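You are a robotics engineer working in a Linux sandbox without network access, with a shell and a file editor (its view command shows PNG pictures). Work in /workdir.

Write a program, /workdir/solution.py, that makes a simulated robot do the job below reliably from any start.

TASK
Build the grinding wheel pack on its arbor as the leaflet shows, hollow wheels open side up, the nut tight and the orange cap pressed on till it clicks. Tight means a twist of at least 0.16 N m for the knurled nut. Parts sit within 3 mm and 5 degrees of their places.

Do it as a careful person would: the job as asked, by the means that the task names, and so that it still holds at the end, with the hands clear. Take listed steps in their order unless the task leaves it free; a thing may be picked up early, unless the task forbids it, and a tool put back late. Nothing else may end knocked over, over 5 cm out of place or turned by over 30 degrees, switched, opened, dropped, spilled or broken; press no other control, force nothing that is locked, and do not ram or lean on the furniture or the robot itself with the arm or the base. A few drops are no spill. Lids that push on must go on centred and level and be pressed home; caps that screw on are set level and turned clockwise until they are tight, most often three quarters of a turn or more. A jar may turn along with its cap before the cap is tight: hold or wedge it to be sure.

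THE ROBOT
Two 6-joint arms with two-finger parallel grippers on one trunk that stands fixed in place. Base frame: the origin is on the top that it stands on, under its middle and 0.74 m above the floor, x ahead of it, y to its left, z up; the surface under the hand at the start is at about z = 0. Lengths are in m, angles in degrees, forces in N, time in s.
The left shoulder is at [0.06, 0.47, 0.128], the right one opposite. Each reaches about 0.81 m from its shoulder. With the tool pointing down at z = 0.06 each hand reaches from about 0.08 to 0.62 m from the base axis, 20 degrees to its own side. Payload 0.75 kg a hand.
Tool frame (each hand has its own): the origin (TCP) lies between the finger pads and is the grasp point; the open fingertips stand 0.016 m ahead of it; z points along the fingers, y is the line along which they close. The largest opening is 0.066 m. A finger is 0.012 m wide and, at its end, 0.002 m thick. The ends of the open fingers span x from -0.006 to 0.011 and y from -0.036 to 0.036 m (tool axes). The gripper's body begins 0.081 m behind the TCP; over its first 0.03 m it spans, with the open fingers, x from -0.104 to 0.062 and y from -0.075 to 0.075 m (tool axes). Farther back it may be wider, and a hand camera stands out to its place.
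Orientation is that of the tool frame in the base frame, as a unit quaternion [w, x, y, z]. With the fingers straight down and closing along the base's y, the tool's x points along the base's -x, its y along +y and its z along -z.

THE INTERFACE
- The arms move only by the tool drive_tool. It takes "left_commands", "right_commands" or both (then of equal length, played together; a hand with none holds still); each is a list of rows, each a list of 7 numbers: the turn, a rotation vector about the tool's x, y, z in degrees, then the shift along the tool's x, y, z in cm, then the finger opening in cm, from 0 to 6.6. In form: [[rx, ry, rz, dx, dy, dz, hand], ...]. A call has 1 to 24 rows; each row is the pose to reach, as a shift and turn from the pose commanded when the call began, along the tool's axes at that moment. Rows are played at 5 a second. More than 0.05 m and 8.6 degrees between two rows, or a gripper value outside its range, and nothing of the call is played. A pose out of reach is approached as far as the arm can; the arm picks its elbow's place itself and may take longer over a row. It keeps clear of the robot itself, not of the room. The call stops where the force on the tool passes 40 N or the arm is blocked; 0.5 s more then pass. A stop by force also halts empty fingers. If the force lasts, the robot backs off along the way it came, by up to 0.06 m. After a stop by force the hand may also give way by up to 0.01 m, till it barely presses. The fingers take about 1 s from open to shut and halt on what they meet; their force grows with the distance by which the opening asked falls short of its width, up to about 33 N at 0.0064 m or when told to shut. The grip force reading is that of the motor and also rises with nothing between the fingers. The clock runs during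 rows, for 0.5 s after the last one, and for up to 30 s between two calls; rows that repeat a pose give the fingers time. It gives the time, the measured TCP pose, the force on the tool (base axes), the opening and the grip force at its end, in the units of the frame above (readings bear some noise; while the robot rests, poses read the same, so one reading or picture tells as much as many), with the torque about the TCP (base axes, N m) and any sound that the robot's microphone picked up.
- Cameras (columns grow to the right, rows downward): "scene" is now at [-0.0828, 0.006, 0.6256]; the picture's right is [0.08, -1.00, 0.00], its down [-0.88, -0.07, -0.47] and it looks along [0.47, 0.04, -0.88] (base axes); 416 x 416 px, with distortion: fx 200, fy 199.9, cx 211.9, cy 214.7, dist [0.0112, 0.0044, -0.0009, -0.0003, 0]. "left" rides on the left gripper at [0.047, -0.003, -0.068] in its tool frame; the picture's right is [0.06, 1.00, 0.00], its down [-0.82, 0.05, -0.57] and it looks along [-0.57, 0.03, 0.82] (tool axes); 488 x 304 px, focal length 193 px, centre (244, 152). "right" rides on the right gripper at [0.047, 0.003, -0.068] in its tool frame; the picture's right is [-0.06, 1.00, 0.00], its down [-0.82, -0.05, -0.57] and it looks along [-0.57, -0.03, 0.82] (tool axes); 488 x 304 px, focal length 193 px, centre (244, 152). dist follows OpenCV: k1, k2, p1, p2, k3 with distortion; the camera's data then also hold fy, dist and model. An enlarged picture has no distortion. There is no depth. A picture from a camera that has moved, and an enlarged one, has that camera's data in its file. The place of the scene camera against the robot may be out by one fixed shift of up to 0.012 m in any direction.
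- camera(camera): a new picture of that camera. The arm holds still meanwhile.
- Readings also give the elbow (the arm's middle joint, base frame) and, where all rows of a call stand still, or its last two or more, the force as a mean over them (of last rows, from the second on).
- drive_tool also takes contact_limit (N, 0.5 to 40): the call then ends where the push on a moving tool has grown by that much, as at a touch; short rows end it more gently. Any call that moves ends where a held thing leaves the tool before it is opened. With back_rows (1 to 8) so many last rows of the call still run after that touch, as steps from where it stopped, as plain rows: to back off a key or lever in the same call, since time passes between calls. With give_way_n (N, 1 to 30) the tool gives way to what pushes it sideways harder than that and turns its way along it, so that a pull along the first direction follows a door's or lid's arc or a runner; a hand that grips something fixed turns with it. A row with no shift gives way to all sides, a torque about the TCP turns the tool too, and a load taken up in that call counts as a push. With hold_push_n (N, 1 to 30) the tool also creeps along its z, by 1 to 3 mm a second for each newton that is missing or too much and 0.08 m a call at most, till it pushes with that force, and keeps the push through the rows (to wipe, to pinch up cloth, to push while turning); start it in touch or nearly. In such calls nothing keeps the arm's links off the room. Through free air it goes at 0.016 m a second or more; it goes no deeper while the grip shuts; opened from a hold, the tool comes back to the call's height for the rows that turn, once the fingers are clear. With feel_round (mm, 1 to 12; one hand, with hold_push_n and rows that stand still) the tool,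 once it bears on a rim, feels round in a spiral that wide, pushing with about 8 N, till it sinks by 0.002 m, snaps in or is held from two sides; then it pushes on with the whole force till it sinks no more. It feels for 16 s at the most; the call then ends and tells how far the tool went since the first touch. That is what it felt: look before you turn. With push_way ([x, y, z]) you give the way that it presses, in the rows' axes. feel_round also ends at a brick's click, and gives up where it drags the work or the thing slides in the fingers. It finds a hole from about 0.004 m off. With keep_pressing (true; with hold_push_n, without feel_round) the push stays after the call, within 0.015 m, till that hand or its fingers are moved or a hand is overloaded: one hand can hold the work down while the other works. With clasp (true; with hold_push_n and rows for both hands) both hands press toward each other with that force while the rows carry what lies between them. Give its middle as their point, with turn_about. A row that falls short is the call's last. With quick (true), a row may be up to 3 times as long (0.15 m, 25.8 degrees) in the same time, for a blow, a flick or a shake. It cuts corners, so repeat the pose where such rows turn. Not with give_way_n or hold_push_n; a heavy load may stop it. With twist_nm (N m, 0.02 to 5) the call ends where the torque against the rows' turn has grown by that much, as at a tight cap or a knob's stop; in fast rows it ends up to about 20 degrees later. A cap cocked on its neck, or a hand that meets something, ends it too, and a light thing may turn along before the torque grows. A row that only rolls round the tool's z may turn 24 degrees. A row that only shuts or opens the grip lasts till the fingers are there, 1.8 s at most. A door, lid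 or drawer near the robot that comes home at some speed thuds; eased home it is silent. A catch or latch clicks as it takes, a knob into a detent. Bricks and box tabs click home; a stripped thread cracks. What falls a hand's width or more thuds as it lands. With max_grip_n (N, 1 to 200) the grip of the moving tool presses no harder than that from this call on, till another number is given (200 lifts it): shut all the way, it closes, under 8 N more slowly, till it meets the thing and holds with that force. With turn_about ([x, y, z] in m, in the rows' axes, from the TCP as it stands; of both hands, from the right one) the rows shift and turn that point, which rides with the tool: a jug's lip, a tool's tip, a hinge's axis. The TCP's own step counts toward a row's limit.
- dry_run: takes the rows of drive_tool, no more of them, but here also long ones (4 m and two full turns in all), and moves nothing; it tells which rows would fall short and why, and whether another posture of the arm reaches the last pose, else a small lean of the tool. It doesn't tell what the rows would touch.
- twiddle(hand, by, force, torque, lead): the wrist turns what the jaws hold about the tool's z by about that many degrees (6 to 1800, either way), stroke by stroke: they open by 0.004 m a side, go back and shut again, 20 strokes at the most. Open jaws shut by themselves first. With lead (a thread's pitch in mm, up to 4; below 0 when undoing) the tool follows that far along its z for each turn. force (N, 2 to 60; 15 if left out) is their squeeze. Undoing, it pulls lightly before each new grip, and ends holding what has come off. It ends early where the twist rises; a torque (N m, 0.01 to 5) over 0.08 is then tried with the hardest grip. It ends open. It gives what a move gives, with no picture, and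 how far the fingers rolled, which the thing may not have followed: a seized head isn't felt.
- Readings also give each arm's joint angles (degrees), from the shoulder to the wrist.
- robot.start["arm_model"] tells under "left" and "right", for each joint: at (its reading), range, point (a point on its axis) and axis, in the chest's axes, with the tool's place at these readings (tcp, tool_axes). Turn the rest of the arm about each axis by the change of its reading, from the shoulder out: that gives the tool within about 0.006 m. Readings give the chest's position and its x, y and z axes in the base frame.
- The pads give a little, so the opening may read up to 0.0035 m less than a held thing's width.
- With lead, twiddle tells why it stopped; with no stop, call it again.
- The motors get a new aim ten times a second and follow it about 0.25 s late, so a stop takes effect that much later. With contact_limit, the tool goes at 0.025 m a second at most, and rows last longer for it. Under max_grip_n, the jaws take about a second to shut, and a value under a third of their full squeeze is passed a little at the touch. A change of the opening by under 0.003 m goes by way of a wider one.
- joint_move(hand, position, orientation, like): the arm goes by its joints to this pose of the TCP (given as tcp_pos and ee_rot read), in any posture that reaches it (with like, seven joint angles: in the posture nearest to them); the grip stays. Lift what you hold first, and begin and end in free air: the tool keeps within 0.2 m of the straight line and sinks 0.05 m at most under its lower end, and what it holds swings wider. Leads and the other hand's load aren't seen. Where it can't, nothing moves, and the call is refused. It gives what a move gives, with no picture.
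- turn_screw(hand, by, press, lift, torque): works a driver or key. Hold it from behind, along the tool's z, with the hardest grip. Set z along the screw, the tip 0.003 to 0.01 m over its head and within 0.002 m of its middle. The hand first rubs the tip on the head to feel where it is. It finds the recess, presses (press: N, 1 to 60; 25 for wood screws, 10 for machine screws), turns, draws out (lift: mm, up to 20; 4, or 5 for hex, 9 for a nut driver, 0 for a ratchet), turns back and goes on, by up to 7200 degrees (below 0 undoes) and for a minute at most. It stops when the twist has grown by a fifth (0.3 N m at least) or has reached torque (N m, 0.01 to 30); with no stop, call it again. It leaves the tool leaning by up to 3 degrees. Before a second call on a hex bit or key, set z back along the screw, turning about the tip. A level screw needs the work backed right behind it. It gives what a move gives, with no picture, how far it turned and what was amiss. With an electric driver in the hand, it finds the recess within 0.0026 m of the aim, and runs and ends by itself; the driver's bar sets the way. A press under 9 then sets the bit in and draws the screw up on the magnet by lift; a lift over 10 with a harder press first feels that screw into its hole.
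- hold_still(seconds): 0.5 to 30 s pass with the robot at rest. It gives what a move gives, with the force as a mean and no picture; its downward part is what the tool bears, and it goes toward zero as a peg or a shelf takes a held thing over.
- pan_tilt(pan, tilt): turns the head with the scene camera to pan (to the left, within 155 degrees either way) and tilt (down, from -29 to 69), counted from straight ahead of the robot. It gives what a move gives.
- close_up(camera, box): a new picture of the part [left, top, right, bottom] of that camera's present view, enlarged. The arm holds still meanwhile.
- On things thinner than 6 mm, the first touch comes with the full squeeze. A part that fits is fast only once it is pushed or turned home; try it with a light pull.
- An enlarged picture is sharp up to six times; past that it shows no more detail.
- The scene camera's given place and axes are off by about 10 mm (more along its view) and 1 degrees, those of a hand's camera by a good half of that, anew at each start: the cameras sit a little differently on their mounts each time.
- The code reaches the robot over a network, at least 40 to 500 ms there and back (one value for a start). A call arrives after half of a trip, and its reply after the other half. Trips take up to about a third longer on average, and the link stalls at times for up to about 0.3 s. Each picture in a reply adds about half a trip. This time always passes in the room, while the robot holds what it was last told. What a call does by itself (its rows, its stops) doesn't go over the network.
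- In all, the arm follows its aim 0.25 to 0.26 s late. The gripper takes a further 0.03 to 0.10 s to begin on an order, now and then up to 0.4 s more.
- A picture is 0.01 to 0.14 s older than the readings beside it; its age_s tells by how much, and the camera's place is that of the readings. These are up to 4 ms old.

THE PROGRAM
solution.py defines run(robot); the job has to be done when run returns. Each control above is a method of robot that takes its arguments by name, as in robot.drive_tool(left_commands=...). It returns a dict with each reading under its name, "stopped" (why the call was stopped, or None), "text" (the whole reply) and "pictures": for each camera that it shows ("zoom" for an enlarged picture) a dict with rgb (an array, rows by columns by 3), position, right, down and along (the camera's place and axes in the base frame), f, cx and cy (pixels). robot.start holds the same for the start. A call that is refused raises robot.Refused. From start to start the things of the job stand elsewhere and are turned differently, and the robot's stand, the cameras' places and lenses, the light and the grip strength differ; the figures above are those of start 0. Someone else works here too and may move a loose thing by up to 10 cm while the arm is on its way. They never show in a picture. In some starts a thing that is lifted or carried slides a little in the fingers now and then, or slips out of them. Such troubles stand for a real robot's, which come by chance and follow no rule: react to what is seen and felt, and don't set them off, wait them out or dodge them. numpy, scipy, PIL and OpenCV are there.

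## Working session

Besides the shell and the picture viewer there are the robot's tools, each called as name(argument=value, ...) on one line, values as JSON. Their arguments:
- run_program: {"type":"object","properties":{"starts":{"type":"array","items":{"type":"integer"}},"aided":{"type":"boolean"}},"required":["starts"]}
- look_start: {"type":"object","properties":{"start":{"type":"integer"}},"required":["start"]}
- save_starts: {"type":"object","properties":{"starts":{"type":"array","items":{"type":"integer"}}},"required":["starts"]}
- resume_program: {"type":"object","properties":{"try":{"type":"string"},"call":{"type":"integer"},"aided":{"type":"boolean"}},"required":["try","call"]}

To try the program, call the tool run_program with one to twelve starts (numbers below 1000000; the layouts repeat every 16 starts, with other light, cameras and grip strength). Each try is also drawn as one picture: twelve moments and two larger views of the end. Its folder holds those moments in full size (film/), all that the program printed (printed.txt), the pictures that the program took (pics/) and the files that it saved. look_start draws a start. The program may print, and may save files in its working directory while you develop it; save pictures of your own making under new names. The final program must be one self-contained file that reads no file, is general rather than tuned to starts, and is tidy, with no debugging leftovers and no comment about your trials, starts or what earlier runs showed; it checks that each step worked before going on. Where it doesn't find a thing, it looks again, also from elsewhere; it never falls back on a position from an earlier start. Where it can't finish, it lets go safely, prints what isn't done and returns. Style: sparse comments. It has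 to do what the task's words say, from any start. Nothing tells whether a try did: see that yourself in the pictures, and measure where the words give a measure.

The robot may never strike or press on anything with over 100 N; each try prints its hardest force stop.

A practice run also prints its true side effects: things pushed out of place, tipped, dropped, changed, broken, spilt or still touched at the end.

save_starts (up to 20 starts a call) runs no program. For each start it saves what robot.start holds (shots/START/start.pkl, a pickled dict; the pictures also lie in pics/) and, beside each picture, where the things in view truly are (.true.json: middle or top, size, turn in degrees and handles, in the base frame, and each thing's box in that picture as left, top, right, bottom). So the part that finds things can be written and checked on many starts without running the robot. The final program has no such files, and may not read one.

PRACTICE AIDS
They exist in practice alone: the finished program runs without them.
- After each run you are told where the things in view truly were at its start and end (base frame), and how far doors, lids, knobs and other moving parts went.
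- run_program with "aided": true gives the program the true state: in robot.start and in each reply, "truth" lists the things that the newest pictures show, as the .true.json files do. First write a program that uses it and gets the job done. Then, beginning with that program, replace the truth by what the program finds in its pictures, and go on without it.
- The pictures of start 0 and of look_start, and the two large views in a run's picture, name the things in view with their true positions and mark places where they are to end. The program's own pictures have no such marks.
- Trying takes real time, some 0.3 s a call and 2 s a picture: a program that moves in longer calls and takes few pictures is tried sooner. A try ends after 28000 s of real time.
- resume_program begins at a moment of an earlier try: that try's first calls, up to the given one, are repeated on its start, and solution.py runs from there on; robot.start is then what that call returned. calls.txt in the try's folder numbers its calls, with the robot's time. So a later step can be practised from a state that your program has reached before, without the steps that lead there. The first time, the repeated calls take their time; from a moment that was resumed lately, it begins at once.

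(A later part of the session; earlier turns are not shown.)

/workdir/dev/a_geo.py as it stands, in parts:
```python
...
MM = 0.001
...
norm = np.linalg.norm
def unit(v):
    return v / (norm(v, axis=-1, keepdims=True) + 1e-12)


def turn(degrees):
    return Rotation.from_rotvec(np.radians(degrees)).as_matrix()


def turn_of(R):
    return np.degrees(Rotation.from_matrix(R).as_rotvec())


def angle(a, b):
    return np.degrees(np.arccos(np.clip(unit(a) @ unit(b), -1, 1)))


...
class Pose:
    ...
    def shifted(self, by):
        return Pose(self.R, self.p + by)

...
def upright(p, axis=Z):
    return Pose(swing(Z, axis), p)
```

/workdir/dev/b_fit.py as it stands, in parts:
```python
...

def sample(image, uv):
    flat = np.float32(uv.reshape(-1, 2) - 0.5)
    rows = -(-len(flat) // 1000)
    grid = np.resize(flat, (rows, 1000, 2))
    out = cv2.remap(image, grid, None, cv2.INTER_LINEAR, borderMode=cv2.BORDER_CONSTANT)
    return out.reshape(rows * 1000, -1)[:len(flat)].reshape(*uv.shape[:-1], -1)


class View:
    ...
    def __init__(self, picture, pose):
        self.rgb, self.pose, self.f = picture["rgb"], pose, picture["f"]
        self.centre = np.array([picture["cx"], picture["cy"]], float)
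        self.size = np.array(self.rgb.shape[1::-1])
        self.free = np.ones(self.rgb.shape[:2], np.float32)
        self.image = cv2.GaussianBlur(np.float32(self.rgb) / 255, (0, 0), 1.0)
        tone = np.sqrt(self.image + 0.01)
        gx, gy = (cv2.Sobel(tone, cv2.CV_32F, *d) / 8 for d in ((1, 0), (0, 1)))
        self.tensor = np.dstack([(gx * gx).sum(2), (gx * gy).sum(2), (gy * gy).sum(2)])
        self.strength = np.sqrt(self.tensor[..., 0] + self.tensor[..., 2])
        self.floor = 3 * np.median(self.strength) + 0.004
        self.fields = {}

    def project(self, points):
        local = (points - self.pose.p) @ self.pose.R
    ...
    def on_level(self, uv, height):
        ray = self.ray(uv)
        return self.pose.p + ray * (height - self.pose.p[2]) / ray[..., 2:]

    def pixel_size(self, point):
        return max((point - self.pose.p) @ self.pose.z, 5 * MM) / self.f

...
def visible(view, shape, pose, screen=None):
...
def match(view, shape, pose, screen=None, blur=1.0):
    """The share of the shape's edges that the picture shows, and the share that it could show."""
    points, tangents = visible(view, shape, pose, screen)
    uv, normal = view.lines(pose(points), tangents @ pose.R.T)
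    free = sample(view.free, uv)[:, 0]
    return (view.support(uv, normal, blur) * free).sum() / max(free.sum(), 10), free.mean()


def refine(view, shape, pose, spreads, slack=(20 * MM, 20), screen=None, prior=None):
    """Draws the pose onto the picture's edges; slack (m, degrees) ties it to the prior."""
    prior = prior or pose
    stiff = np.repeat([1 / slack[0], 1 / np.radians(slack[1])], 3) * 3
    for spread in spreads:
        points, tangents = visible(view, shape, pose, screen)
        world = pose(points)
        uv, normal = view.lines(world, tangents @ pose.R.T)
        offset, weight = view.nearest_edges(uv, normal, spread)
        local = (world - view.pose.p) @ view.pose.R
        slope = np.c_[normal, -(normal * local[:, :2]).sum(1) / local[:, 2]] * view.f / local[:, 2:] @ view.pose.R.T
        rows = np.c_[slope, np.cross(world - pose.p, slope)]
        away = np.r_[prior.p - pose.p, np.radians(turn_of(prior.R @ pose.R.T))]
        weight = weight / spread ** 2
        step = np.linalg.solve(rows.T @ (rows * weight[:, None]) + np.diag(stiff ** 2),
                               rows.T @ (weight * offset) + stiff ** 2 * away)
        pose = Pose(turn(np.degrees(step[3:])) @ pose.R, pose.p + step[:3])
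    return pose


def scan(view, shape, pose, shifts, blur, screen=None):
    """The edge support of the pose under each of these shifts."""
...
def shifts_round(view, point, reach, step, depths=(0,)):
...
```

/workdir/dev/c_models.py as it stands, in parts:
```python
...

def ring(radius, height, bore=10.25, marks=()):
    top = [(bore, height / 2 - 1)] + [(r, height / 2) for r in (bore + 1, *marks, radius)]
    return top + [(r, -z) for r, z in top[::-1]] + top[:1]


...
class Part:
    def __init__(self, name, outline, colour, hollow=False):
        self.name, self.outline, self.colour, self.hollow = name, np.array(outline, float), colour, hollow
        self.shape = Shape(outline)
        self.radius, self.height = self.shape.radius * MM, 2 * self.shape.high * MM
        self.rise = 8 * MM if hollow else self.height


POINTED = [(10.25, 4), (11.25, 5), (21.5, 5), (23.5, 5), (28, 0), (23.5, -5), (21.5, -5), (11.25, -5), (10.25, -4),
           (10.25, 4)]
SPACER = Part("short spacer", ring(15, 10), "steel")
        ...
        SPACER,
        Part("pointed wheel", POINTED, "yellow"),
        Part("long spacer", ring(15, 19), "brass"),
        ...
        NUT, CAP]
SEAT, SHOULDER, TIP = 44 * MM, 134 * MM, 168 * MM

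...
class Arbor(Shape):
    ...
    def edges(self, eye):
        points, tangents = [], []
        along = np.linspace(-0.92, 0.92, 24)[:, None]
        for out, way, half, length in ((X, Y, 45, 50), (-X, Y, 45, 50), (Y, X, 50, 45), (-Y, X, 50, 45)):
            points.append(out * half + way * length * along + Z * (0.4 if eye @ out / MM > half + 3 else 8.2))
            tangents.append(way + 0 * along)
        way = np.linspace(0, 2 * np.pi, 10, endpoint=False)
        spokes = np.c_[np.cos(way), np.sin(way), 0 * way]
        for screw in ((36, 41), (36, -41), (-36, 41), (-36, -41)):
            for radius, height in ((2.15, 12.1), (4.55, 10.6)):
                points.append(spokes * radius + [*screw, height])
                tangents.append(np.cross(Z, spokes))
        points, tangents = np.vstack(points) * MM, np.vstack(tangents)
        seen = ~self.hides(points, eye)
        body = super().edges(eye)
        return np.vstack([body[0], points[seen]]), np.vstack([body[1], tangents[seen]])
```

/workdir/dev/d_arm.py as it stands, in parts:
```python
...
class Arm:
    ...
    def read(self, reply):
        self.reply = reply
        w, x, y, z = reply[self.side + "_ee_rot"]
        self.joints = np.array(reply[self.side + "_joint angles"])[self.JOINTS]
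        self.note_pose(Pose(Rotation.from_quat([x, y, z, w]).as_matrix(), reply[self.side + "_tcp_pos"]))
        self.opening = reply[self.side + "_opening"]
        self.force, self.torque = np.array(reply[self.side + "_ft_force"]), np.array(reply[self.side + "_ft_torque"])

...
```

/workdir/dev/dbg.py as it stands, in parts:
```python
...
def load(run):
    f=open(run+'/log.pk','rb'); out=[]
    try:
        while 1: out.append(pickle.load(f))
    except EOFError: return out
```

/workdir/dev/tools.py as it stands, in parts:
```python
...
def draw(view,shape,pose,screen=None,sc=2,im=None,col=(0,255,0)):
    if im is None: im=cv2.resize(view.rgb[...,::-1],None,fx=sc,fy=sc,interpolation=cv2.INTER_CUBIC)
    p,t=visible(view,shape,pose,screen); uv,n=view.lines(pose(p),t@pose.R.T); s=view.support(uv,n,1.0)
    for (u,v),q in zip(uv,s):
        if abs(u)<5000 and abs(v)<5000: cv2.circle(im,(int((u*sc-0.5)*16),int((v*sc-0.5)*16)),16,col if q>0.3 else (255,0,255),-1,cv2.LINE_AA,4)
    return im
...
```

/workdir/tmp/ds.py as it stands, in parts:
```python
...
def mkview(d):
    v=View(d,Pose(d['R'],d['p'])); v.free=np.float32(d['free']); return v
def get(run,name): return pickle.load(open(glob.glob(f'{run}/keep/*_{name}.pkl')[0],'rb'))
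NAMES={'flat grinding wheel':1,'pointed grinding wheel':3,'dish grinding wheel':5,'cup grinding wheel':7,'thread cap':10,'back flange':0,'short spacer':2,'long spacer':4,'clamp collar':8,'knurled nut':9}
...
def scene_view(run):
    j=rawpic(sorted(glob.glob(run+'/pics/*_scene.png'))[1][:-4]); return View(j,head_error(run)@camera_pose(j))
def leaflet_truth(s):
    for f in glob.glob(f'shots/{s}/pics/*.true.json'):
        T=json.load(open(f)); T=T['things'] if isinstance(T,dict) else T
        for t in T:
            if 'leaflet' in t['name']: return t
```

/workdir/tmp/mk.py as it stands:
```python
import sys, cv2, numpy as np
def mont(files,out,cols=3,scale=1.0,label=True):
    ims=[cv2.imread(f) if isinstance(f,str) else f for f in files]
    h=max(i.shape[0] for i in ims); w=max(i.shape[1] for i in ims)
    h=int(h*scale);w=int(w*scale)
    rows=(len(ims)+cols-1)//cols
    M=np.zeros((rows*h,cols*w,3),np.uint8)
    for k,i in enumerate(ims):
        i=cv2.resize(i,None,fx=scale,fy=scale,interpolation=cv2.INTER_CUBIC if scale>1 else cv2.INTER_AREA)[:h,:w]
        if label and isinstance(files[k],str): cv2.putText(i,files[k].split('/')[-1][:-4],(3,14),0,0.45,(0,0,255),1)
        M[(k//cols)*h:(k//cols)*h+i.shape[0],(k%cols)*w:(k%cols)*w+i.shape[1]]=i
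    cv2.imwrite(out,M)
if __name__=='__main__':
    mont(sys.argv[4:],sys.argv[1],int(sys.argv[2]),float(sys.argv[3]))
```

View /workdir/tmp/o.jpg

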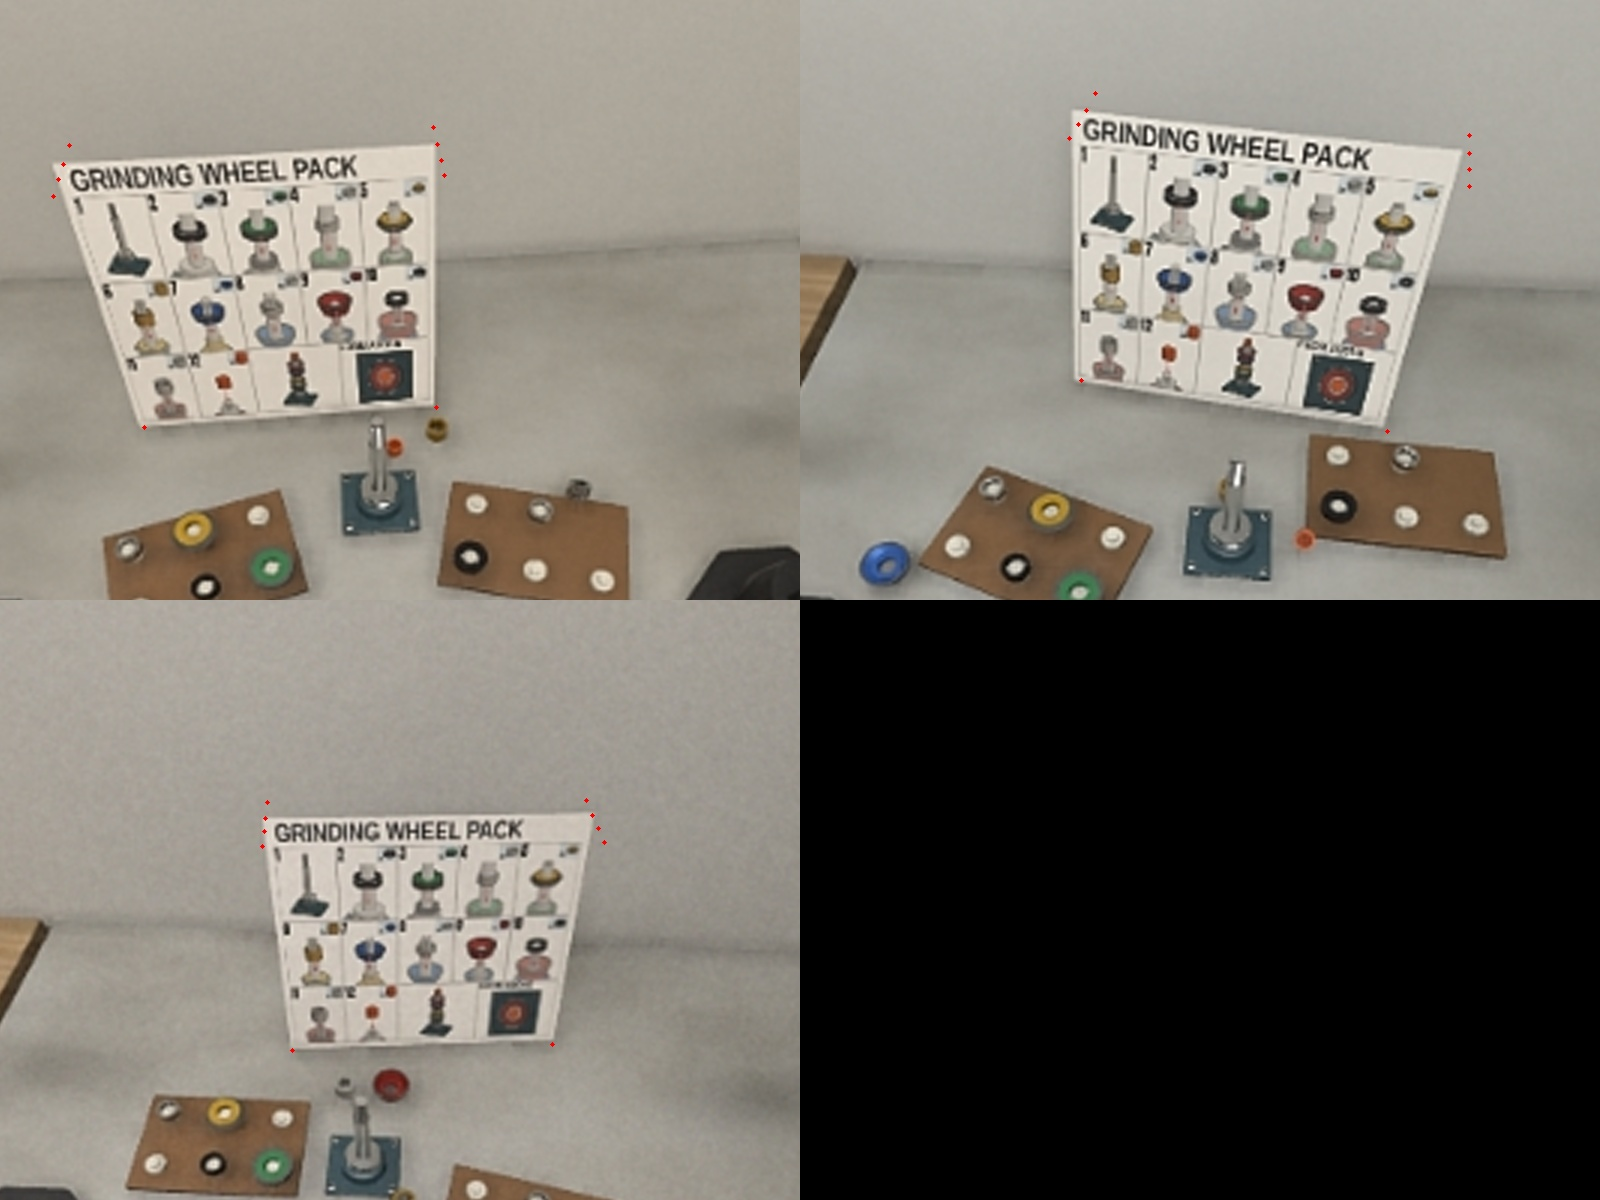

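```bash
cd /workdir && python3 - <<'E'
import re
s=open('dev/b_fit.py').read()
s=s.replace('''        self.fields = {}

    def project''','''        self.fields, self.tints = {}, {}

    def tint(self, colour):
        """The pixels of a colour."""
        if colour not in self.tints:
            hue, saturation, value = cv2.split(cv2.cvtColor(self.image, cv2.COLOR_RGB2HSV))
            ranges = zip(((hue + 20) % 360 - 20, saturation, value), COLOURS[colour])
            self.tints[colour] = np.float32(np.all([(c >= low) & (c <= high) for c, (low, high) in ranges], 0))
        return self.tints[colour]

    def silhouette(self, points, margin=0):
        mask = np.zeros(self.free.shape, np.uint8)
        hull = cv2.convexHull(np.int32(np.clip(self.project(points), -5000, 5000)))
        cv2.fillPoly(mask, [hull], 1)
        return cv2.polylines(mask, [hull], True, 1, 2 * int(margin) + 1) > 0

    def project''')
s=s.replace('''def sample(image, uv):''','''COLOURS = {  # ranges of hue, saturation and value
    "green": ((115, 165), (0.3, 1), (0.15, 1)), "blue": ((208, 235), (0.5, 1), (0.15, 1)),
    "red": ((-12, 11), (0.5, 1), (0.12, 1)), "orange": ((11, 26), (0.58, 1), (0.3, 1)),
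    "yellow": ((35, 58), (0.45, 1), (0.15, 1)), "wood": ((21, 35), (0.25, 0.62), (0.2, 0.9)),
    "black": ((-20, 340), (0, 0.35), (0, 0.28)), "steel": ((-20, 340), (0, 0.25), (0.25, 1))}


def sample(image, uv):''')
s=s.replace('''    """Draws the pose onto the picture's edges; slack (m, degrees) ties it to the prior."""
    prior = prior or pose
    stiff = np.repeat([1 / slack[0], 1 / np.radians(slack[1])], 3) * 3
''','''    """Draws the pose onto the picture's edges; slack (m, degrees; alike or for each axis) ties it to the prior."""
    prior = prior or pose
    stiff = 3 / np.r_[slack[0] * np.ones(3), np.radians(slack[1]) * np.ones(3)]
''')
open('dev/b_fit.py','w').write(s)
s=open('dev/c_models.py').read()
s=s.replace('"brass"','"yellow"')
s=s.replace('''        self.rise = 8 * MM if hollow else self.height
''','''        self.rise = 8 * MM if hollow else self.height
        rim = [self.outline[self.outline[:, 1] * side > -0.1] for side in (1, -1)]
        rim = np.unique([c for half in rim for c in half if c[0] >= 0.7 * self.shape.radius], axis=0)
        self.hull = np.vstack([circle(r, 16) + Z * z for r, z in rim]) * MM
''')
s=s.replace('''def ring(radius''','''def circle(radius, count):
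    way = np.linspace(0, 2 * np.pi, count, endpoint=False)
    return np.c_[np.cos(way), np.sin(way), 0 * way] * radius


class Frame:
    """A closed run of straight edges, by its corners in mm."""

    def __init__(self, *corners):
        self.corners = np.array(corners) * MM
        sides = np.roll(self.corners, -1, 0) - self.corners
        along = np.linspace(0.03, 0.97, 60)[:, None, None]
        self.outline = (self.corners + along * sides).swapaxes(0, 1).reshape(-1, 3), unit(sides).repeat(60, 0)

    def edges(self, eye):
        return self.outline


BOARD = Frame((75, 115, 10), (75, -115, 10), (-75, -115, 10), (-75, 115, 10))
LEAFLET = Frame((0, 210, 2), (0, -210, 2), (152, -210, 265), (152, 210, 265))
PEGS = np.array([(x, y, 18) for x in (-40, 40) for y in (-80, 0, 80)]) * MM


def ring(radius''')
s=s.replace('''SEAT, SHOULDER''','''PEG = Part("peg", [(0, 9), (6.5, 9), (6.5, 4), (15, 4), (15, -4), (0, -4)], "steel")
SEAT, SHOULDER''')
s=s.replace('''        way = np.linspace(0, 2 * np.pi, 10, endpoint=False)
        spokes = np.c_[np.cos(way), np.sin(way), 0 * way]
''','''        spokes = circle(1, 10)
''')
open('dev/c_models.py','w').write(s)
E
cat > dev/e_find.py <<'E'
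from d_arm import *  # DEV

FLAT = (np.array([20, 20, 0.1]) * MM, [0.05, 0.05, 10])
GOLDEN = np.arange(150) + 0.5
AXES = np.c_[np.sqrt(1 - (1 - GOLDEN / 75) ** 2)[:, None] * np.c_[np.cos(2.4 * GOLDEN), np.sin(2.4 * GOLDEN)], 1 - GOLDEN / 75]


def grid(*lines):
    return np.stack(np.meshgrid(*lines), -1).reshape(-1, len(lines))


def search(view, shape, poses, shifts, blur):
    """These poses, each under its best shift, the best first."""
    scans = [(scan(view, shape, pose, shifts, blur), pose) for pose in poses]
    return [pose.shifted(shifts[scores.argmax()]) for scores, pose in sorted(scans, key=lambda s: -s[0].max())]


def find_leaflet(view):
    poses = [Pose(turn(Z * yaw), [0.42, y, 0]) for yaw in np.arange(-24, 25, 2) for y in (-0.1, 0.1)]
    shifts = grid(np.arange(-0.16, 0.16, 0.006), np.arange(-0.1, 0.1, 0.006), [0])
    fits = [refine(view, LEAFLET, pose, [3, 2, 2, 1.5, 1], (FLAT[0] + 3 * MM, np.add(FLAT[1], 1)))
            for pose in search(view, LEAFLET, poses, shifts, 2)[:5]]
    return max(fits, key=lambda pose: match(view, LEAFLET, pose)[0])


def find_boards(view):
    spots = view.on_level(np.argwhere(view.free >= 0)[:, ::-1] + 0.5, 0.01).reshape(*view.free.shape, 3)
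    wood = np.uint8(view.tint("wood") * (abs(spots[..., 1]) < 0.5) * (abs(spots[..., 0] - 0.25) < 0.3))
    wood = cv2.morphologyEx(cv2.morphologyEx(wood, cv2.MORPH_OPEN, np.ones((5, 5))), cv2.MORPH_CLOSE, np.ones((5, 5)))
    count, labels = cv2.connectedComponents(wood)
    boards = []
    for label in range(1, count):
        middle, size, yaw = cv2.minAreaRect(np.float32(spots[labels == label][:, :2]))
        if max(size) > 0.17 and min(size) > 0.1:
            pose = Pose(turn(Z * (yaw + 90 * (size[0] > size[1]))), [*middle, 0])
            boards.append(refine(view, BOARD, pose, [4, 3, 2, 1.5, 1], FLAT))
    return boards


def spots_of(view, part, count):
    """The likeliest places of a part in a picture: round things of its colour."""
    radius = part.radius / view.pixel_size(view.on_level(view.size / 2, 0.01))
    field = view.field(1.0) * view.free[..., None]
    roundness = cv2.GaussianBlur(norm(field, axis=2), (0, 0), 0.7 * radius) \
        - norm(cv2.GaussianBlur(field, (0, 0), 0.7 * radius), axis=2)
    tinted = cv2.GaussianBlur(view.tint(part.colour) * view.free, (0, 0), 0.7 * radius)
    appeal = roundness * radius * tinted * view.free
    spots = []
    while len(spots) < count and appeal.max() > 0.08:
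        spots.append(np.array(np.unravel_index(appeal.argmax(), appeal.shape)[::-1]))
        cv2.circle(appeal, tuple(map(int, spots[-1])), int(1.5 * radius), 0, -1)
    return spots


def likeness(view, part, pose, screen=None):
    """How well the part at this pose explains the picture, by edges and colour: 0 to 1."""
    edges, free = match(view, part.shape, pose, screen)
    radius = part.radius / view.pixel_size(pose.p)
    inside = view.silhouette(pose(part.hull)) & (view.free > 0)
    around = view.silhouette(pose(part.hull), 0.3 * radius + 2) & (view.free > 0)
    if inside.sum() < 30 or free < 0.3:
        return 0
    tint = view.tint(part.colour)
    colour = min(tint[inside].mean() / 0.45, 1)
    if part.colour != "steel":
        colour *= tint[inside].sum() / max(tint[around].sum(), 1)
    points, tangents = visible(view, part.shape, pose, screen)
    ends = np.stack([view.project(pose(points + way * 1.8 * MM * tangents)) for way in (1, -1)], 1)
    drawn = cv2.polylines(np.zeros(inside.shape, np.uint8), np.int32(ends * 8 - 4), False, 1, 3, shift=3) > 0
    strength = norm(view.field(1.0), axis=2) * np.minimum(view.strength / (4 * view.floor), 1)
    explained = strength[inside & drawn].sum() / max(strength[inside].sum(), 1e-6)
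    return edges * np.sqrt(explained) * colour * min(free / 0.7, 1)


def fit_part(view, part, point, reach, depth=0.0, tilted=True):
    """The likeness and pose of a part that lies within reach of a point."""
    size = view.pixel_size(point)
    blur = int(np.clip(round(part.radius / size / 11), 2, 5))
    slack = (max(depth, 2 * MM) * 2, 20)
    shifts = shifts_round(view, point, reach, max(blur * size * 1.2, reach / 12),
                          np.linspace(-depth, depth, 2 * int(np.ceil(depth / (8 * MM))) + 1))
    poses = search(view, part.shape, [upright(point, way * Z) for way in ((1, -1) if part.hollow else (1,))], shifts, blur)
    if tilted:
        axes = AXES if part.hollow else AXES[:len(AXES) // 2]
        shifts = shifts_round(view, point, reach, max(blur * size * 1.2, reach / 8))
        poses += search(view, part.shape, [upright(point, axis) for axis in axes], shifts, blur)[:8]
    fits = [refine(view, part.shape, pose, [1.5 * blur, blur, blur, 2, 1.5, 1, 1], slack) for pose in poses]
    return max(((likeness(view, part, pose), pose) for pose in fits), key=lambda fit: fit[0])
E
cat > tmp/t1.py <<'E'
from ds import *
from e_find import *
import time
runs=sorted(glob.glob('runs/01[12]_start*'))
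for run in runs:
    v=scene_view(run); t0=time.time(); L=leaflet_truth(run.split('start')[1]); P=find_leaflet(v); s=''
    if L:
        Q=Pose(turn(Z*(L['yaw']+90)),[*L['centre'][:2],0])@Pose(p=[-.0965,0,0]); s=f'err {(P.p-Q.p)/MM} {turn_of(P.R@Q.R.T)}'
    print(run,'leaflet',P.p/MM,round(match(v,LEAFLET,P)[0],2),s,round(time.time()-t0,1))
    T=[t for t in get(run,'truth') if t['name']=='peg board']
    for B in find_boards(v):
        t=min(T,key=lambda t:norm(B.p-t['centre'])); print('     board',(B.p-t['centre'])[:2]/MM,round((turn_of(B.R)[2]-t['yaw'])%180-90,1),round(match(v,BOARD,B)[0],2))
E
python3 tmp/t1.py
```

```text
runs/011_start0 leaflet [476.4  12.    3.7] 0.89 err [-2.8  7.2  3.7] [ 0.2 -0.7  1.5] 1.1
     board [-1.3  4.6] 1.0 0.76
     board [-10.6  -0.1] 1.6 0.86
runs/011_start13 leaflet [496.3 -76.5   2.5] 0.68 err [ 0.3 -3.3  2.5] [-0.2 -0.9  0.3] 1.1
     board [-2.5  1.8] -0.5 0.79
     board [-0.4 -1.4] -0.9 0.7
runs/011_start15 leaflet [416.4 112.5   3.7] 0.86 err [-2.1  3.2  3.7] [ 0.4 -0.7  1. ] 1.0
     board [-3.1  2.8] -0.1 0.79
     board [-5.5 -1. ] 0.4 0.77
runs/012_start1 leaflet [375.3  56.4   3.9] 0.84 err [-0.8  0.3  3.9] [ 0.3 -0.7  0.9] 1.1
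     board [-2.4 -0.9] 0.5 0.78
     board [-2.7  2. ] -0.6 0.77
runs/012_start10 leaflet [478.8 -62.1   6.9] 0.82 err [ 1.9 -2.9  6.9] [ 0.  -1.1  0.1] 1.0
     board [-0.1 -4.5] 0.2 0.79
     board [ 0.4 -1.3] -0.1 0.69
runs/012_start14 leaflet [345.2 -47.2   4.7] 0.85 err [-2.3  1.5  4.7] [-0.2 -0.8 -0. ] 1.1
     board [-4.5  1.6] 0.3 0.75
     board [-5.6 -0.8] 0.6 0.79
runs/012_start2 leaflet [349.3  19.1   4.8] 0.85 err [ 3.5 14.5  4.8] [-0.  -0.8  3.3] 1.1
     board [-11.4  -0.5] 3.7 0.8
     board [15.9 -3.2] 4.3 0.83
runs/012_start5 leaflet [486.3 -99.9   2.9] 0.85  1.0
     board [-1.1 -2.5] -1.7 0.82
     board [ 7.9 -3.4] -1.5 0.8
runs/012_start6 leaflet [472.2  16.    3.2] 0.82 err [1.6 0.9 3.2] [ 0.3 -0.7  1. ] 1.1
     board [-2.2 -1.9] -0.1 0.8
     board [1.  0.9] -0.1 0.8
runs/012_start8 leaflet [341.7  47.2   3.7] 0.87 err [ 0.1 -2.4  3.7] [ 0.  -0.6 -0.2] 1.1
     board [-0.2 -3.2] -0.1 0.78
     board [-1.2 -0.3] -0.0 0.77
runs/012_start9 leaflet [437.  -39.8   3.2] 0.83 err [1.1 1.6 3.2] [-0.2 -0.7  0.1] 1.1
     board [-1.9 -0.7] 0.1 0.8
     board [-1.2  2.4] -0.1 0.77
```

```bash
cd /workdir && cat > tmp/t2.py <<'E'
from ds import *
from e_find import *
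import time
np.set_printoptions(precision=0)
KINDS=[p for i,p in enumerate(PACK) if i!=6]
def masks(v,A,L):
    v.free[v.silhouette(L(LEAFLET.corners),3)]=0
    for r,z0,z1 in((32,10,26),(22,26,44),(10,44,168)):
        v.free[v.silhouette(A(np.vstack([circle(r,16)+Z*z for z in(z0,z1)])*MM),2)]=0
for run in sorted(glob.glob('runs/01[12]_start*'))[int(sys.argv[1])::2]:
    t0=time.time(); sv=scene_view(run); L=find_leaflet(sv); A=Pose(*get(run,'arbor')); T=[t for t in get(run,'truth') if t['name'] in NAMES]
    res=[]
    for d in get(run,'tiles'):
        v=mkview(d); masks(v,A,L)
        for part in KINDS:
            for uv in spots_of(v,part,8 if part.colour=='steel' else 3):
                p=v.on_level(uv,0.016)
                if (abs(uv-208)>190).any(): continue
                s,P=fit_part(v,part,p,0.6*part.radius+0.003,0,False)
                if 0.08<s<0.6: s,P=fit_part(v,part,p,0.6*part.radius+0.003,0,True)
                res.append((s,part,P))
    print(run,len(res),round(time.time()-t0))
    for part in KINDS:
        tt=[t for t in T if PACK[NAMES[t['name']]] is part]; o=''
        mine=[r for r in res if r[1] is part]
        for t in tt:
            near=[r for r in mine if norm(r[2].p-t['centre'])<0.025]
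            other=[r for r in res if r[1] is not part and norm(r[2].p-t['centre'])<0.02]
            if near:
                b=max(near,key=lambda r:r[0]); tl=angle(b[2].z,Z); o+=f" {b[0]:.2f} tilt {tl:.0f}/{t['tilt']} (other {max([r[0] for r in other]+[0]):.2f})"
            else: o+=' MISS'
        far=[r for r in mine if all(norm(r[2].p-t['centre'])>0.025 for t in T)]
        if far: b=max(far,key=lambda r:r[0]); o+=f'   false {b[0]:.2f} {b[2].p/MM}'
        print(f'   {part.name:14s}',o)
E
(OMP_NUM_THREADS=1 python3 tmp/t2.py 0 > tmp/a.txt & OMP_NUM_THREADS=1 python3 tmp/t2.py 1 > tmp/b.txt; wait); cat tmp/a.txt tmp/b.txt
```

```text
runs/011_start0 229 31
   back flange     0.69 tilt 1/0 (other 0.24)   false 0.08 [  94. -512.   19.]
   flat wheel      0.68 tilt 1/0 (other 0.33)   false 0.06 [174. 170.   9.]
   short spacer    0.67 tilt 0/0 (other 0.48) 0.68 tilt 1/0 (other 0.50)   false 0.54 [-64. 357.  10.]
   pointed wheel   0.60 tilt 1/0 (other 0.31)
   long spacer     MISS   false 0.00 [317.  17.  14.]
   dish wheel      0.72 tilt 2/0 (other 0.24)   false 0.08 [197. 359.  19.]
   cup wheel       0.78 tilt 0/0 (other 0.39)
   clamp collar    0.70 tilt 2/0 (other 0.38)   false 0.16 [ 19. -12.  17.]
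   knurled nut     0.57 tilt 1/0 (other 0.39)   false 0.57 [-63.   6.  16.]
   orange cap      0.70 tilt 143/139 (other 0.42)
runs/011_start15 227 27
   back flange     0.66 tilt 2/0 (other 0.23)   false 0.11 [35.  4. 19.]
   flat wheel      0.68 tilt 1/0 (other 0.31)   false 0.00 [238. 135.  25.]
   short spacer    0.62 tilt 1/0 (other 0.43) 0.62 tilt 1/0 (other 0.49)   false 0.54 [301. -39.  15.]
   pointed wheel   0.61 tilt 1/0 (other 0.23)   false 0.05 [231. 246.  12.]
   long spacer     0.70 tilt 1/0 (other 0.19)   false 0.00 [256. 263.  22.]
   dish wheel      0.77 tilt 13/14 (other 0.37)   false 0.02 [101. 282.  18.]
   cup wheel       0.73 tilt 1/0 (other 0.32)   false 0.00 [  97. -308.   26.]
   clamp collar    0.69 tilt 2/0 (other 0.41)   false 0.22 [28. 32. 16.]
   knurled nut     0.40 tilt 34/34 (other 0.39)   false 0.58 [-74.  37.  16.]
   orange cap      0.72 tilt 176/180 (other 0.31)
runs/012_start10 228 28
   back flange     0.67 tilt 2/0 (other 0.21)   false 0.07 [ 91. 482.  13.]
   flat wheel      0.61 tilt 1/0 (other 0.28)   false 0.00 [303.  86.  27.]
   short spacer    0.63 tilt 1/0 (other 0.47) 0.65 tilt 2/0 (other 0.49)   false 0.51 [ 126. -278.   10.]
   pointed wheel   0.62 tilt 1/0 (other 0.30)   false 0.04 [325. 199.  10.]
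   long spacer     0.61 tilt 1/0 (other 0.19)   false 0.23 [341. 177.  10.]
   dish wheel      0.68 tilt 2/0 (other 0.25)   false 0.00 [321. 307.  22.]
   cup wheel       0.64 tilt 18/18 (other 0.14)   false 0.01 [ 177. -301.   11.]
   clamp collar    0.64 tilt 2/0 (other 0.31)   false 0.08 [102. 516.  23.]
   knurled nut     0.50 tilt 6/0 (other 0.32)   false 0.58 [-70. -48.  16.]
   orange cap      0.66 tilt 0/0 (other 0.34)
runs/012_start2 209 21
   back flange     0.69 tilt 1/0 (other 0.20)   false 0.08 [40.  9. 15.]
   flat wheel      0.66 tilt 1/0 (other 0.33)   false 0.00 [104. 187.  16.]
   short spacer    0.68 tilt 1/0 (other 0.49) 0.59 tilt 3/0 (other 0.00)   false 0.60 [ 151. -220.   15.]
   pointed wheel   0.58 tilt 2/0 (other 0.30)   false 0.03 [154. 300.   5.]
   long spacer     0.60 tilt 20/19 (other 0.07)   false 0.01 [146. 291.  11.]
   dish wheel      0.78 tilt 2/0 (other 0.00)   false 0.24 [-13. 234.  17.]
   cup wheel       0.74 tilt 0/0 (other 0.34)   false 0.27 [ 293. -234.    4.]
   clamp collar    0.70 tilt 2/0 (other 0.36)   false 0.23 [33. 27. 16.]
   knurled nut     0.58 tilt 0/0 (other 0.00)   false 0.59 [ 152. -221.   15.]
   orange cap      0.50 tilt 179/0 (other 0.44)   false 0.64 [  87. -286.   16.]
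runs/012_start6 234 29
   back flange     0.63 tilt 2/0 (other 0.20)   false 0.09 [-19. 444.  24.]
   flat wheel      0.63 tilt 1/0 (other 0.01)   false 0.00 [183. 244.  16.]
   short spacer    0.65 tilt 1/0 (other 0.43) 0.61 tilt 1/0 (other 0.57)   false 0.51 [ -8. 465.  15.]
   pointed wheel   0.60 tilt 1/0 (other 0.31)   false 0.36 [297. 283.   2.]
   long spacer     0.65 tilt 1/0 (other 0.37)   false 0.23 [302. 282.  11.]
   dish wheel      0.64 tilt 1/0 (other 0.17)   false 0.16 [386. 262.  30.]
   cup wheel       0.73 tilt 1/0 (other 0.35)   false 0.04 [340.   7.  27.]
   clamp collar    0.61 tilt 1/0 (other 0.00)   false 0.11 [ 99. 508.  21.]
   knurled nut     0.45 tilt 1/0 (other 0.47)   false 0.50 [234.  98.  20.]
   orange cap      0.64 tilt 2/0 (other 0.33)
runs/012_start9 241 27
   back flange     0.69 tilt 1/0 (other 0.20)   false 0.19 [ 19. -31.  16.]
   flat wheel      0.63 tilt 1/0 (other 0.00)   false 0.00 [269. 149.  24.]
   short spacer    0.68 tilt 0/0 (other 0.51) 0.61 tilt 3/0 (other 0.55)   false 0.53 [-14.  32.  17.]
   pointed wheel   0.62 tilt 1/0 (other 0.27)   false 0.08 [292. 263.  11.]
   long spacer     0.64 tilt 23/23 (other 0.36)   false 0.24 [306. 244.  10.]
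   dish wheel      0.76 tilt 2/0 (other 0.39)   false 0.00 [139. 179.  20.]
   cup wheel       0.75 tilt 1/0 (other 0.32)
   clamp collar    0.67 tilt 1/0 (other 0.35)   false 0.08 [19.  3. 16.]
   knurled nut     0.52 tilt 1/0 (other 0.33)   false 0.57 [-105.   18.   15.]
   orange cap      0.67 tilt 2/0 (other 0.34)   false 0.00 [  42. -271.   12.]
runs/011_start13 222 30
   back flange     0.70 tilt 0/0 (other 0.26)   false 0.11 [-29. 418.   7.]
   flat wheel      0.65 tilt 1/0 (other 0.00)   false 0.00 [287. 108.  26.]
   short spacer    0.66 tilt 1/0 (other 0.45) 0.64 tilt 1/0 (other 0.47)   false 0.52 [ -63. -383.   12.]
   pointed wheel   0.61 tilt 1/0 (other 0.22)   false 0.40 [289. 204.   4.]
   long spacer     0.55 tilt 24/23 (other 0.25)   false 0.24 [291. 208.  10.]
   dish wheel      0.60 tilt 25/21 (other 0.28)   false 0.00 [201. 275.  11.]
   cup wheel       0.71 tilt 0/0 (other 0.38)   false 0.06 [ 152. -297.   25.]
   clamp collar    0.68 tilt 2/0 (other 0.46)   false 0.15 [109. 512.  17.]
   knurled nut     0.49 tilt 1/0 (other 0.29)   false 0.74 [  74. -562.   18.]
   orange cap      0.68 tilt 0/0 (other 0.30)
runs/012_start1 228 29
   back flange     0.66 tilt 1/0 (other 0.22)   false 0.13 [ 80. 488.  10.]
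   flat wheel      0.63 tilt 1/0 (other 0.03)   false 0.00 [228. 133.  24.]
   short spacer    0.64 tilt 0/0 (other 0.44) 0.64 tilt 1/0 (other 0.46)   false 0.52 [-13.  33.  17.]
   pointed wheel   0.59 tilt 1/0 (other 0.22)
   long spacer     0.78 tilt 2/0 (other 0.55)   false 0.01 [105.  27.  15.]
   dish wheel      0.57 tilt 19/14 (other 0.19)   false 0.00 [191. 317.  13.]
   cup wheel       0.72 tilt 1/0 (other 0.35)   false 0.00 [320. -27.  25.]
   clamp collar    0.71 tilt 1/0 (other 0.41)   false 0.10 [102. 480.  24.]
   knurled nut     0.56 tilt 13/0 (other 0.42)   false 0.60 [ 118. -392.   17.]
   orange cap      0.66 tilt 1/0 (other 0.00)   false 0.00 [ 262. -286.   13.]
runs/012_start14 207 24
   back flange     0.69 tilt 1/0 (other 0.24)   false 0.11 [ 82. 474.  13.]
   flat wheel      0.72 tilt 2/0 (other 0.38)   false 0.00 [ 65. 145.  13.]
   short spacer    0.65 tilt 1/0 (other 0.51) 0.61 tilt 4/0 (other 0.48)   false 0.55 [140.  53.  15.]
   pointed wheel   0.56 tilt 1/0 (other 0.21)   false 0.00 [ 64. 284.   9.]
   long spacer     0.59 tilt 1/0 (other 0.29)   false 0.00 [ 82. 358.  22.]
   dish wheel      0.68 tilt 18/17 (other 0.00)   false 0.00 [189. -13.   8.]
   cup wheel       0.73 tilt 0/0 (other 0.33)   false 0.00 [255. -99.  22.]
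   clamp collar    0.68 tilt 2/0 (other 0.47)   false 0.08 [-41. 442.  17.]
   knurled nut     0.53 tilt 35/33 (other 0.41)   false 0.59 [75. 51. 18.]
   orange cap      0.70 tilt 2/0 (other 0.00)
runs/012_start5 254 30
   back flange     0.65 tilt 1/0 (other 0.23)   false 0.14 [  68. -481.   11.]
   flat wheel      0.68 tilt 1/0 (other 0.01)   false 0.08 [268. 100.   6.]
   short spacer    0.69 tilt 0/0 (other 0.00) 0.67 tilt 1/0 (other 0.48)   false 0.51 [-50. 199.  18.]
   pointed wheel   0.64 tilt 1/0 (other 0.29)   false 0.00 [329. 259.   7.]
   long spacer     0.70 tilt 1/0 (other 0.32)   false 0.39 [414. 275.  12.]
   dish wheel      0.75 tilt 2/0 (other 0.28)   false 0.05 [180. 282.   5.]
   cup wheel       0.71 tilt 1/0 (other 0.35)   false 0.00 [ 131. -355.   16.]
   clamp collar    0.70 tilt 1/0 (other 0.39)   false 0.12 [30.  6. 16.]
   knurled nut     0.58 tilt 1/0 (other 0.40)   false 0.71 [-62. -17.  16.]
   orange cap      0.70 tilt 1/0 (other 0.31)   false 0.00 [391. -64.  13.]
runs/012_start8 202 26
   back flange     0.60 tilt 2/0 (other 0.18)   false 0.15 [-3. 30. 17.]
   flat wheel      0.67 tilt 1/0 (other 0.32)   false 0.00 [ 75. 188.  18.]
   short spacer    0.62 tilt 4/0 (other 0.47) 0.60 tilt 4/0 (other 0.57)   false 0.52 [162. 120.  17.]
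   pointed wheel   0.55 tilt 1/0 (other 0.21)   false 0.00 [186. 244.  18.]
   long spacer     0.71 tilt 1/0 (other 0.20)   false 0.02 [191. 227.  20.]
   dish wheel      0.63 tilt 21/19 (other 0.12)   false 0.01 [108. 292.  18.]
   cup wheel       0.72 tilt 1/0 (other 0.32)   false 0.00 [211.  81.  15.]
   clamp collar    0.63 tilt 4/0 (other 0.39)   false 0.27 [ 43. -13.  14.]
   knurled nut     0.62 tilt 1/0 (other 0.39)   false 0.57 [  63. -261.   18.]
   orange cap      0.75 tilt 174/180 (other 0.47)
```

```bash
cd /workdir && cat > tmp/t3.py <<'E'
from ds import *
from e_find import *
import time
np.set_printoptions(precision=0)
def masks(v,A,L):
    v.free[v.silhouette(L(LEAFLET.corners),3)]=0
    for r,z0,z1 in((32,10,26),(22,26,44),(10,44,168)):
        v.free[v.silhouette(A(np.vstack([circle(r,16)+Z*z for z in(z0,z1)])*MM),2)]=0
    for c,r,h in(((0,0,0),55,10),((60,470,0),110,20),((60,-470,0),110,20),((60,470,0),80,170),((60,-470,0),80,170),((-50,470,0),80,80),((-50,-470,0),80,80)):
        v.free[v.silhouette((np.vstack([circle(r,16)+Z*z for z in(0,h)])+c)*MM,2)]=0
    v.free[v.silhouette(np.vstack([circle(22,16),circle(22,16)+[-110,0,450]])*MM,2)]=0
out=[]
for run in sorted(glob.glob('runs/01[12]_start*'))[int(sys.argv[1])::2]:
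    t0=time.time(); sv=scene_view(run); L=find_leaflet(sv); A=Pose(*get(run,'arbor')); T=[t for t in get(run,'truth') if t['name'] in NAMES]
    for k,d in enumerate(get(run,'tiles')):
        v=mkview(d); masks(v,A,L)
        for part in (SPACER,NUT):
            for uv in spots_of(v,part,10):
                p=v.on_level(uv,0.016)
                if (abs(uv-208)>190).any() or p[0]<-0.08: continue
                s,P=fit_part(v,part,p,0.6*part.radius+0.003,0,True)
                t=min(T,key=lambda t:norm(P.p-t['centre'])); lab=t['name'] if norm(P.p-t['centre'])<0.028 else '-'
                if s>0.3: out.append((run,k,part.name,s,P.R,P.p,lab,v.free>0))
pickle.dump(out,open(f'tmp/steel{sys.argv[1]}.pkl','wb'))
E
(OMP_NUM_THREADS=1 python3 tmp/t3.py 0 & OMP_NUM_THREADS=1 python3 tmp/t3.py 1; wait)
cat > tmp/t4.py <<'E'
from ds import *
from e_find import *
O=sum([pickle.load(open(f'tmp/steel{i}.pkl','rb')) for i in(0,1)],[])
V={}
def view(o):
    if o[:2] not in V: V[o[:2]]=mkview(dict(get(o[0],'tiles')[o[1]],free=o[7]))
    return V[o[:2]]
R=[]
for o in O:
    part=NUT if o[2]==NUT.name else SPACER; P=Pose(o[4],o[5]); R.append((likeness(view(o),part,P),o,part,P))
def crop(r):
    s,o,part,P=r; v=view(o); im=draw(v,part.shape,P,sc=2); u=np.int32(v.project(P.p)*2); im=cv2.copyMakeBorder(im,60,60,60,60,0)[u[1]:u[1]+120,u[0]:u[0]+120].copy()
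    cv2.putText(im,f'{s:.2f} {o[0][-2:]} {o[6][:5]}',(2,10),0,0.4,(0,0,255)); return im
ims=[]
for part in(NUT,SPACER):
    ims+=[crop(r) for r in sorted([r for r in R if r[2] is part and r[1][6]==part.name],key=lambda r:r[0])[:12]]
    ims+=[crop(r) for r in sorted([r for r in R if r[2] is part and r[1][6]!=part.name],key=lambda r:-r[0])[:24]]
mont(ims,'tmp/o.jpg',12,1.1)
E
python3 tmp/t4.py
```

```text
(no output)
```

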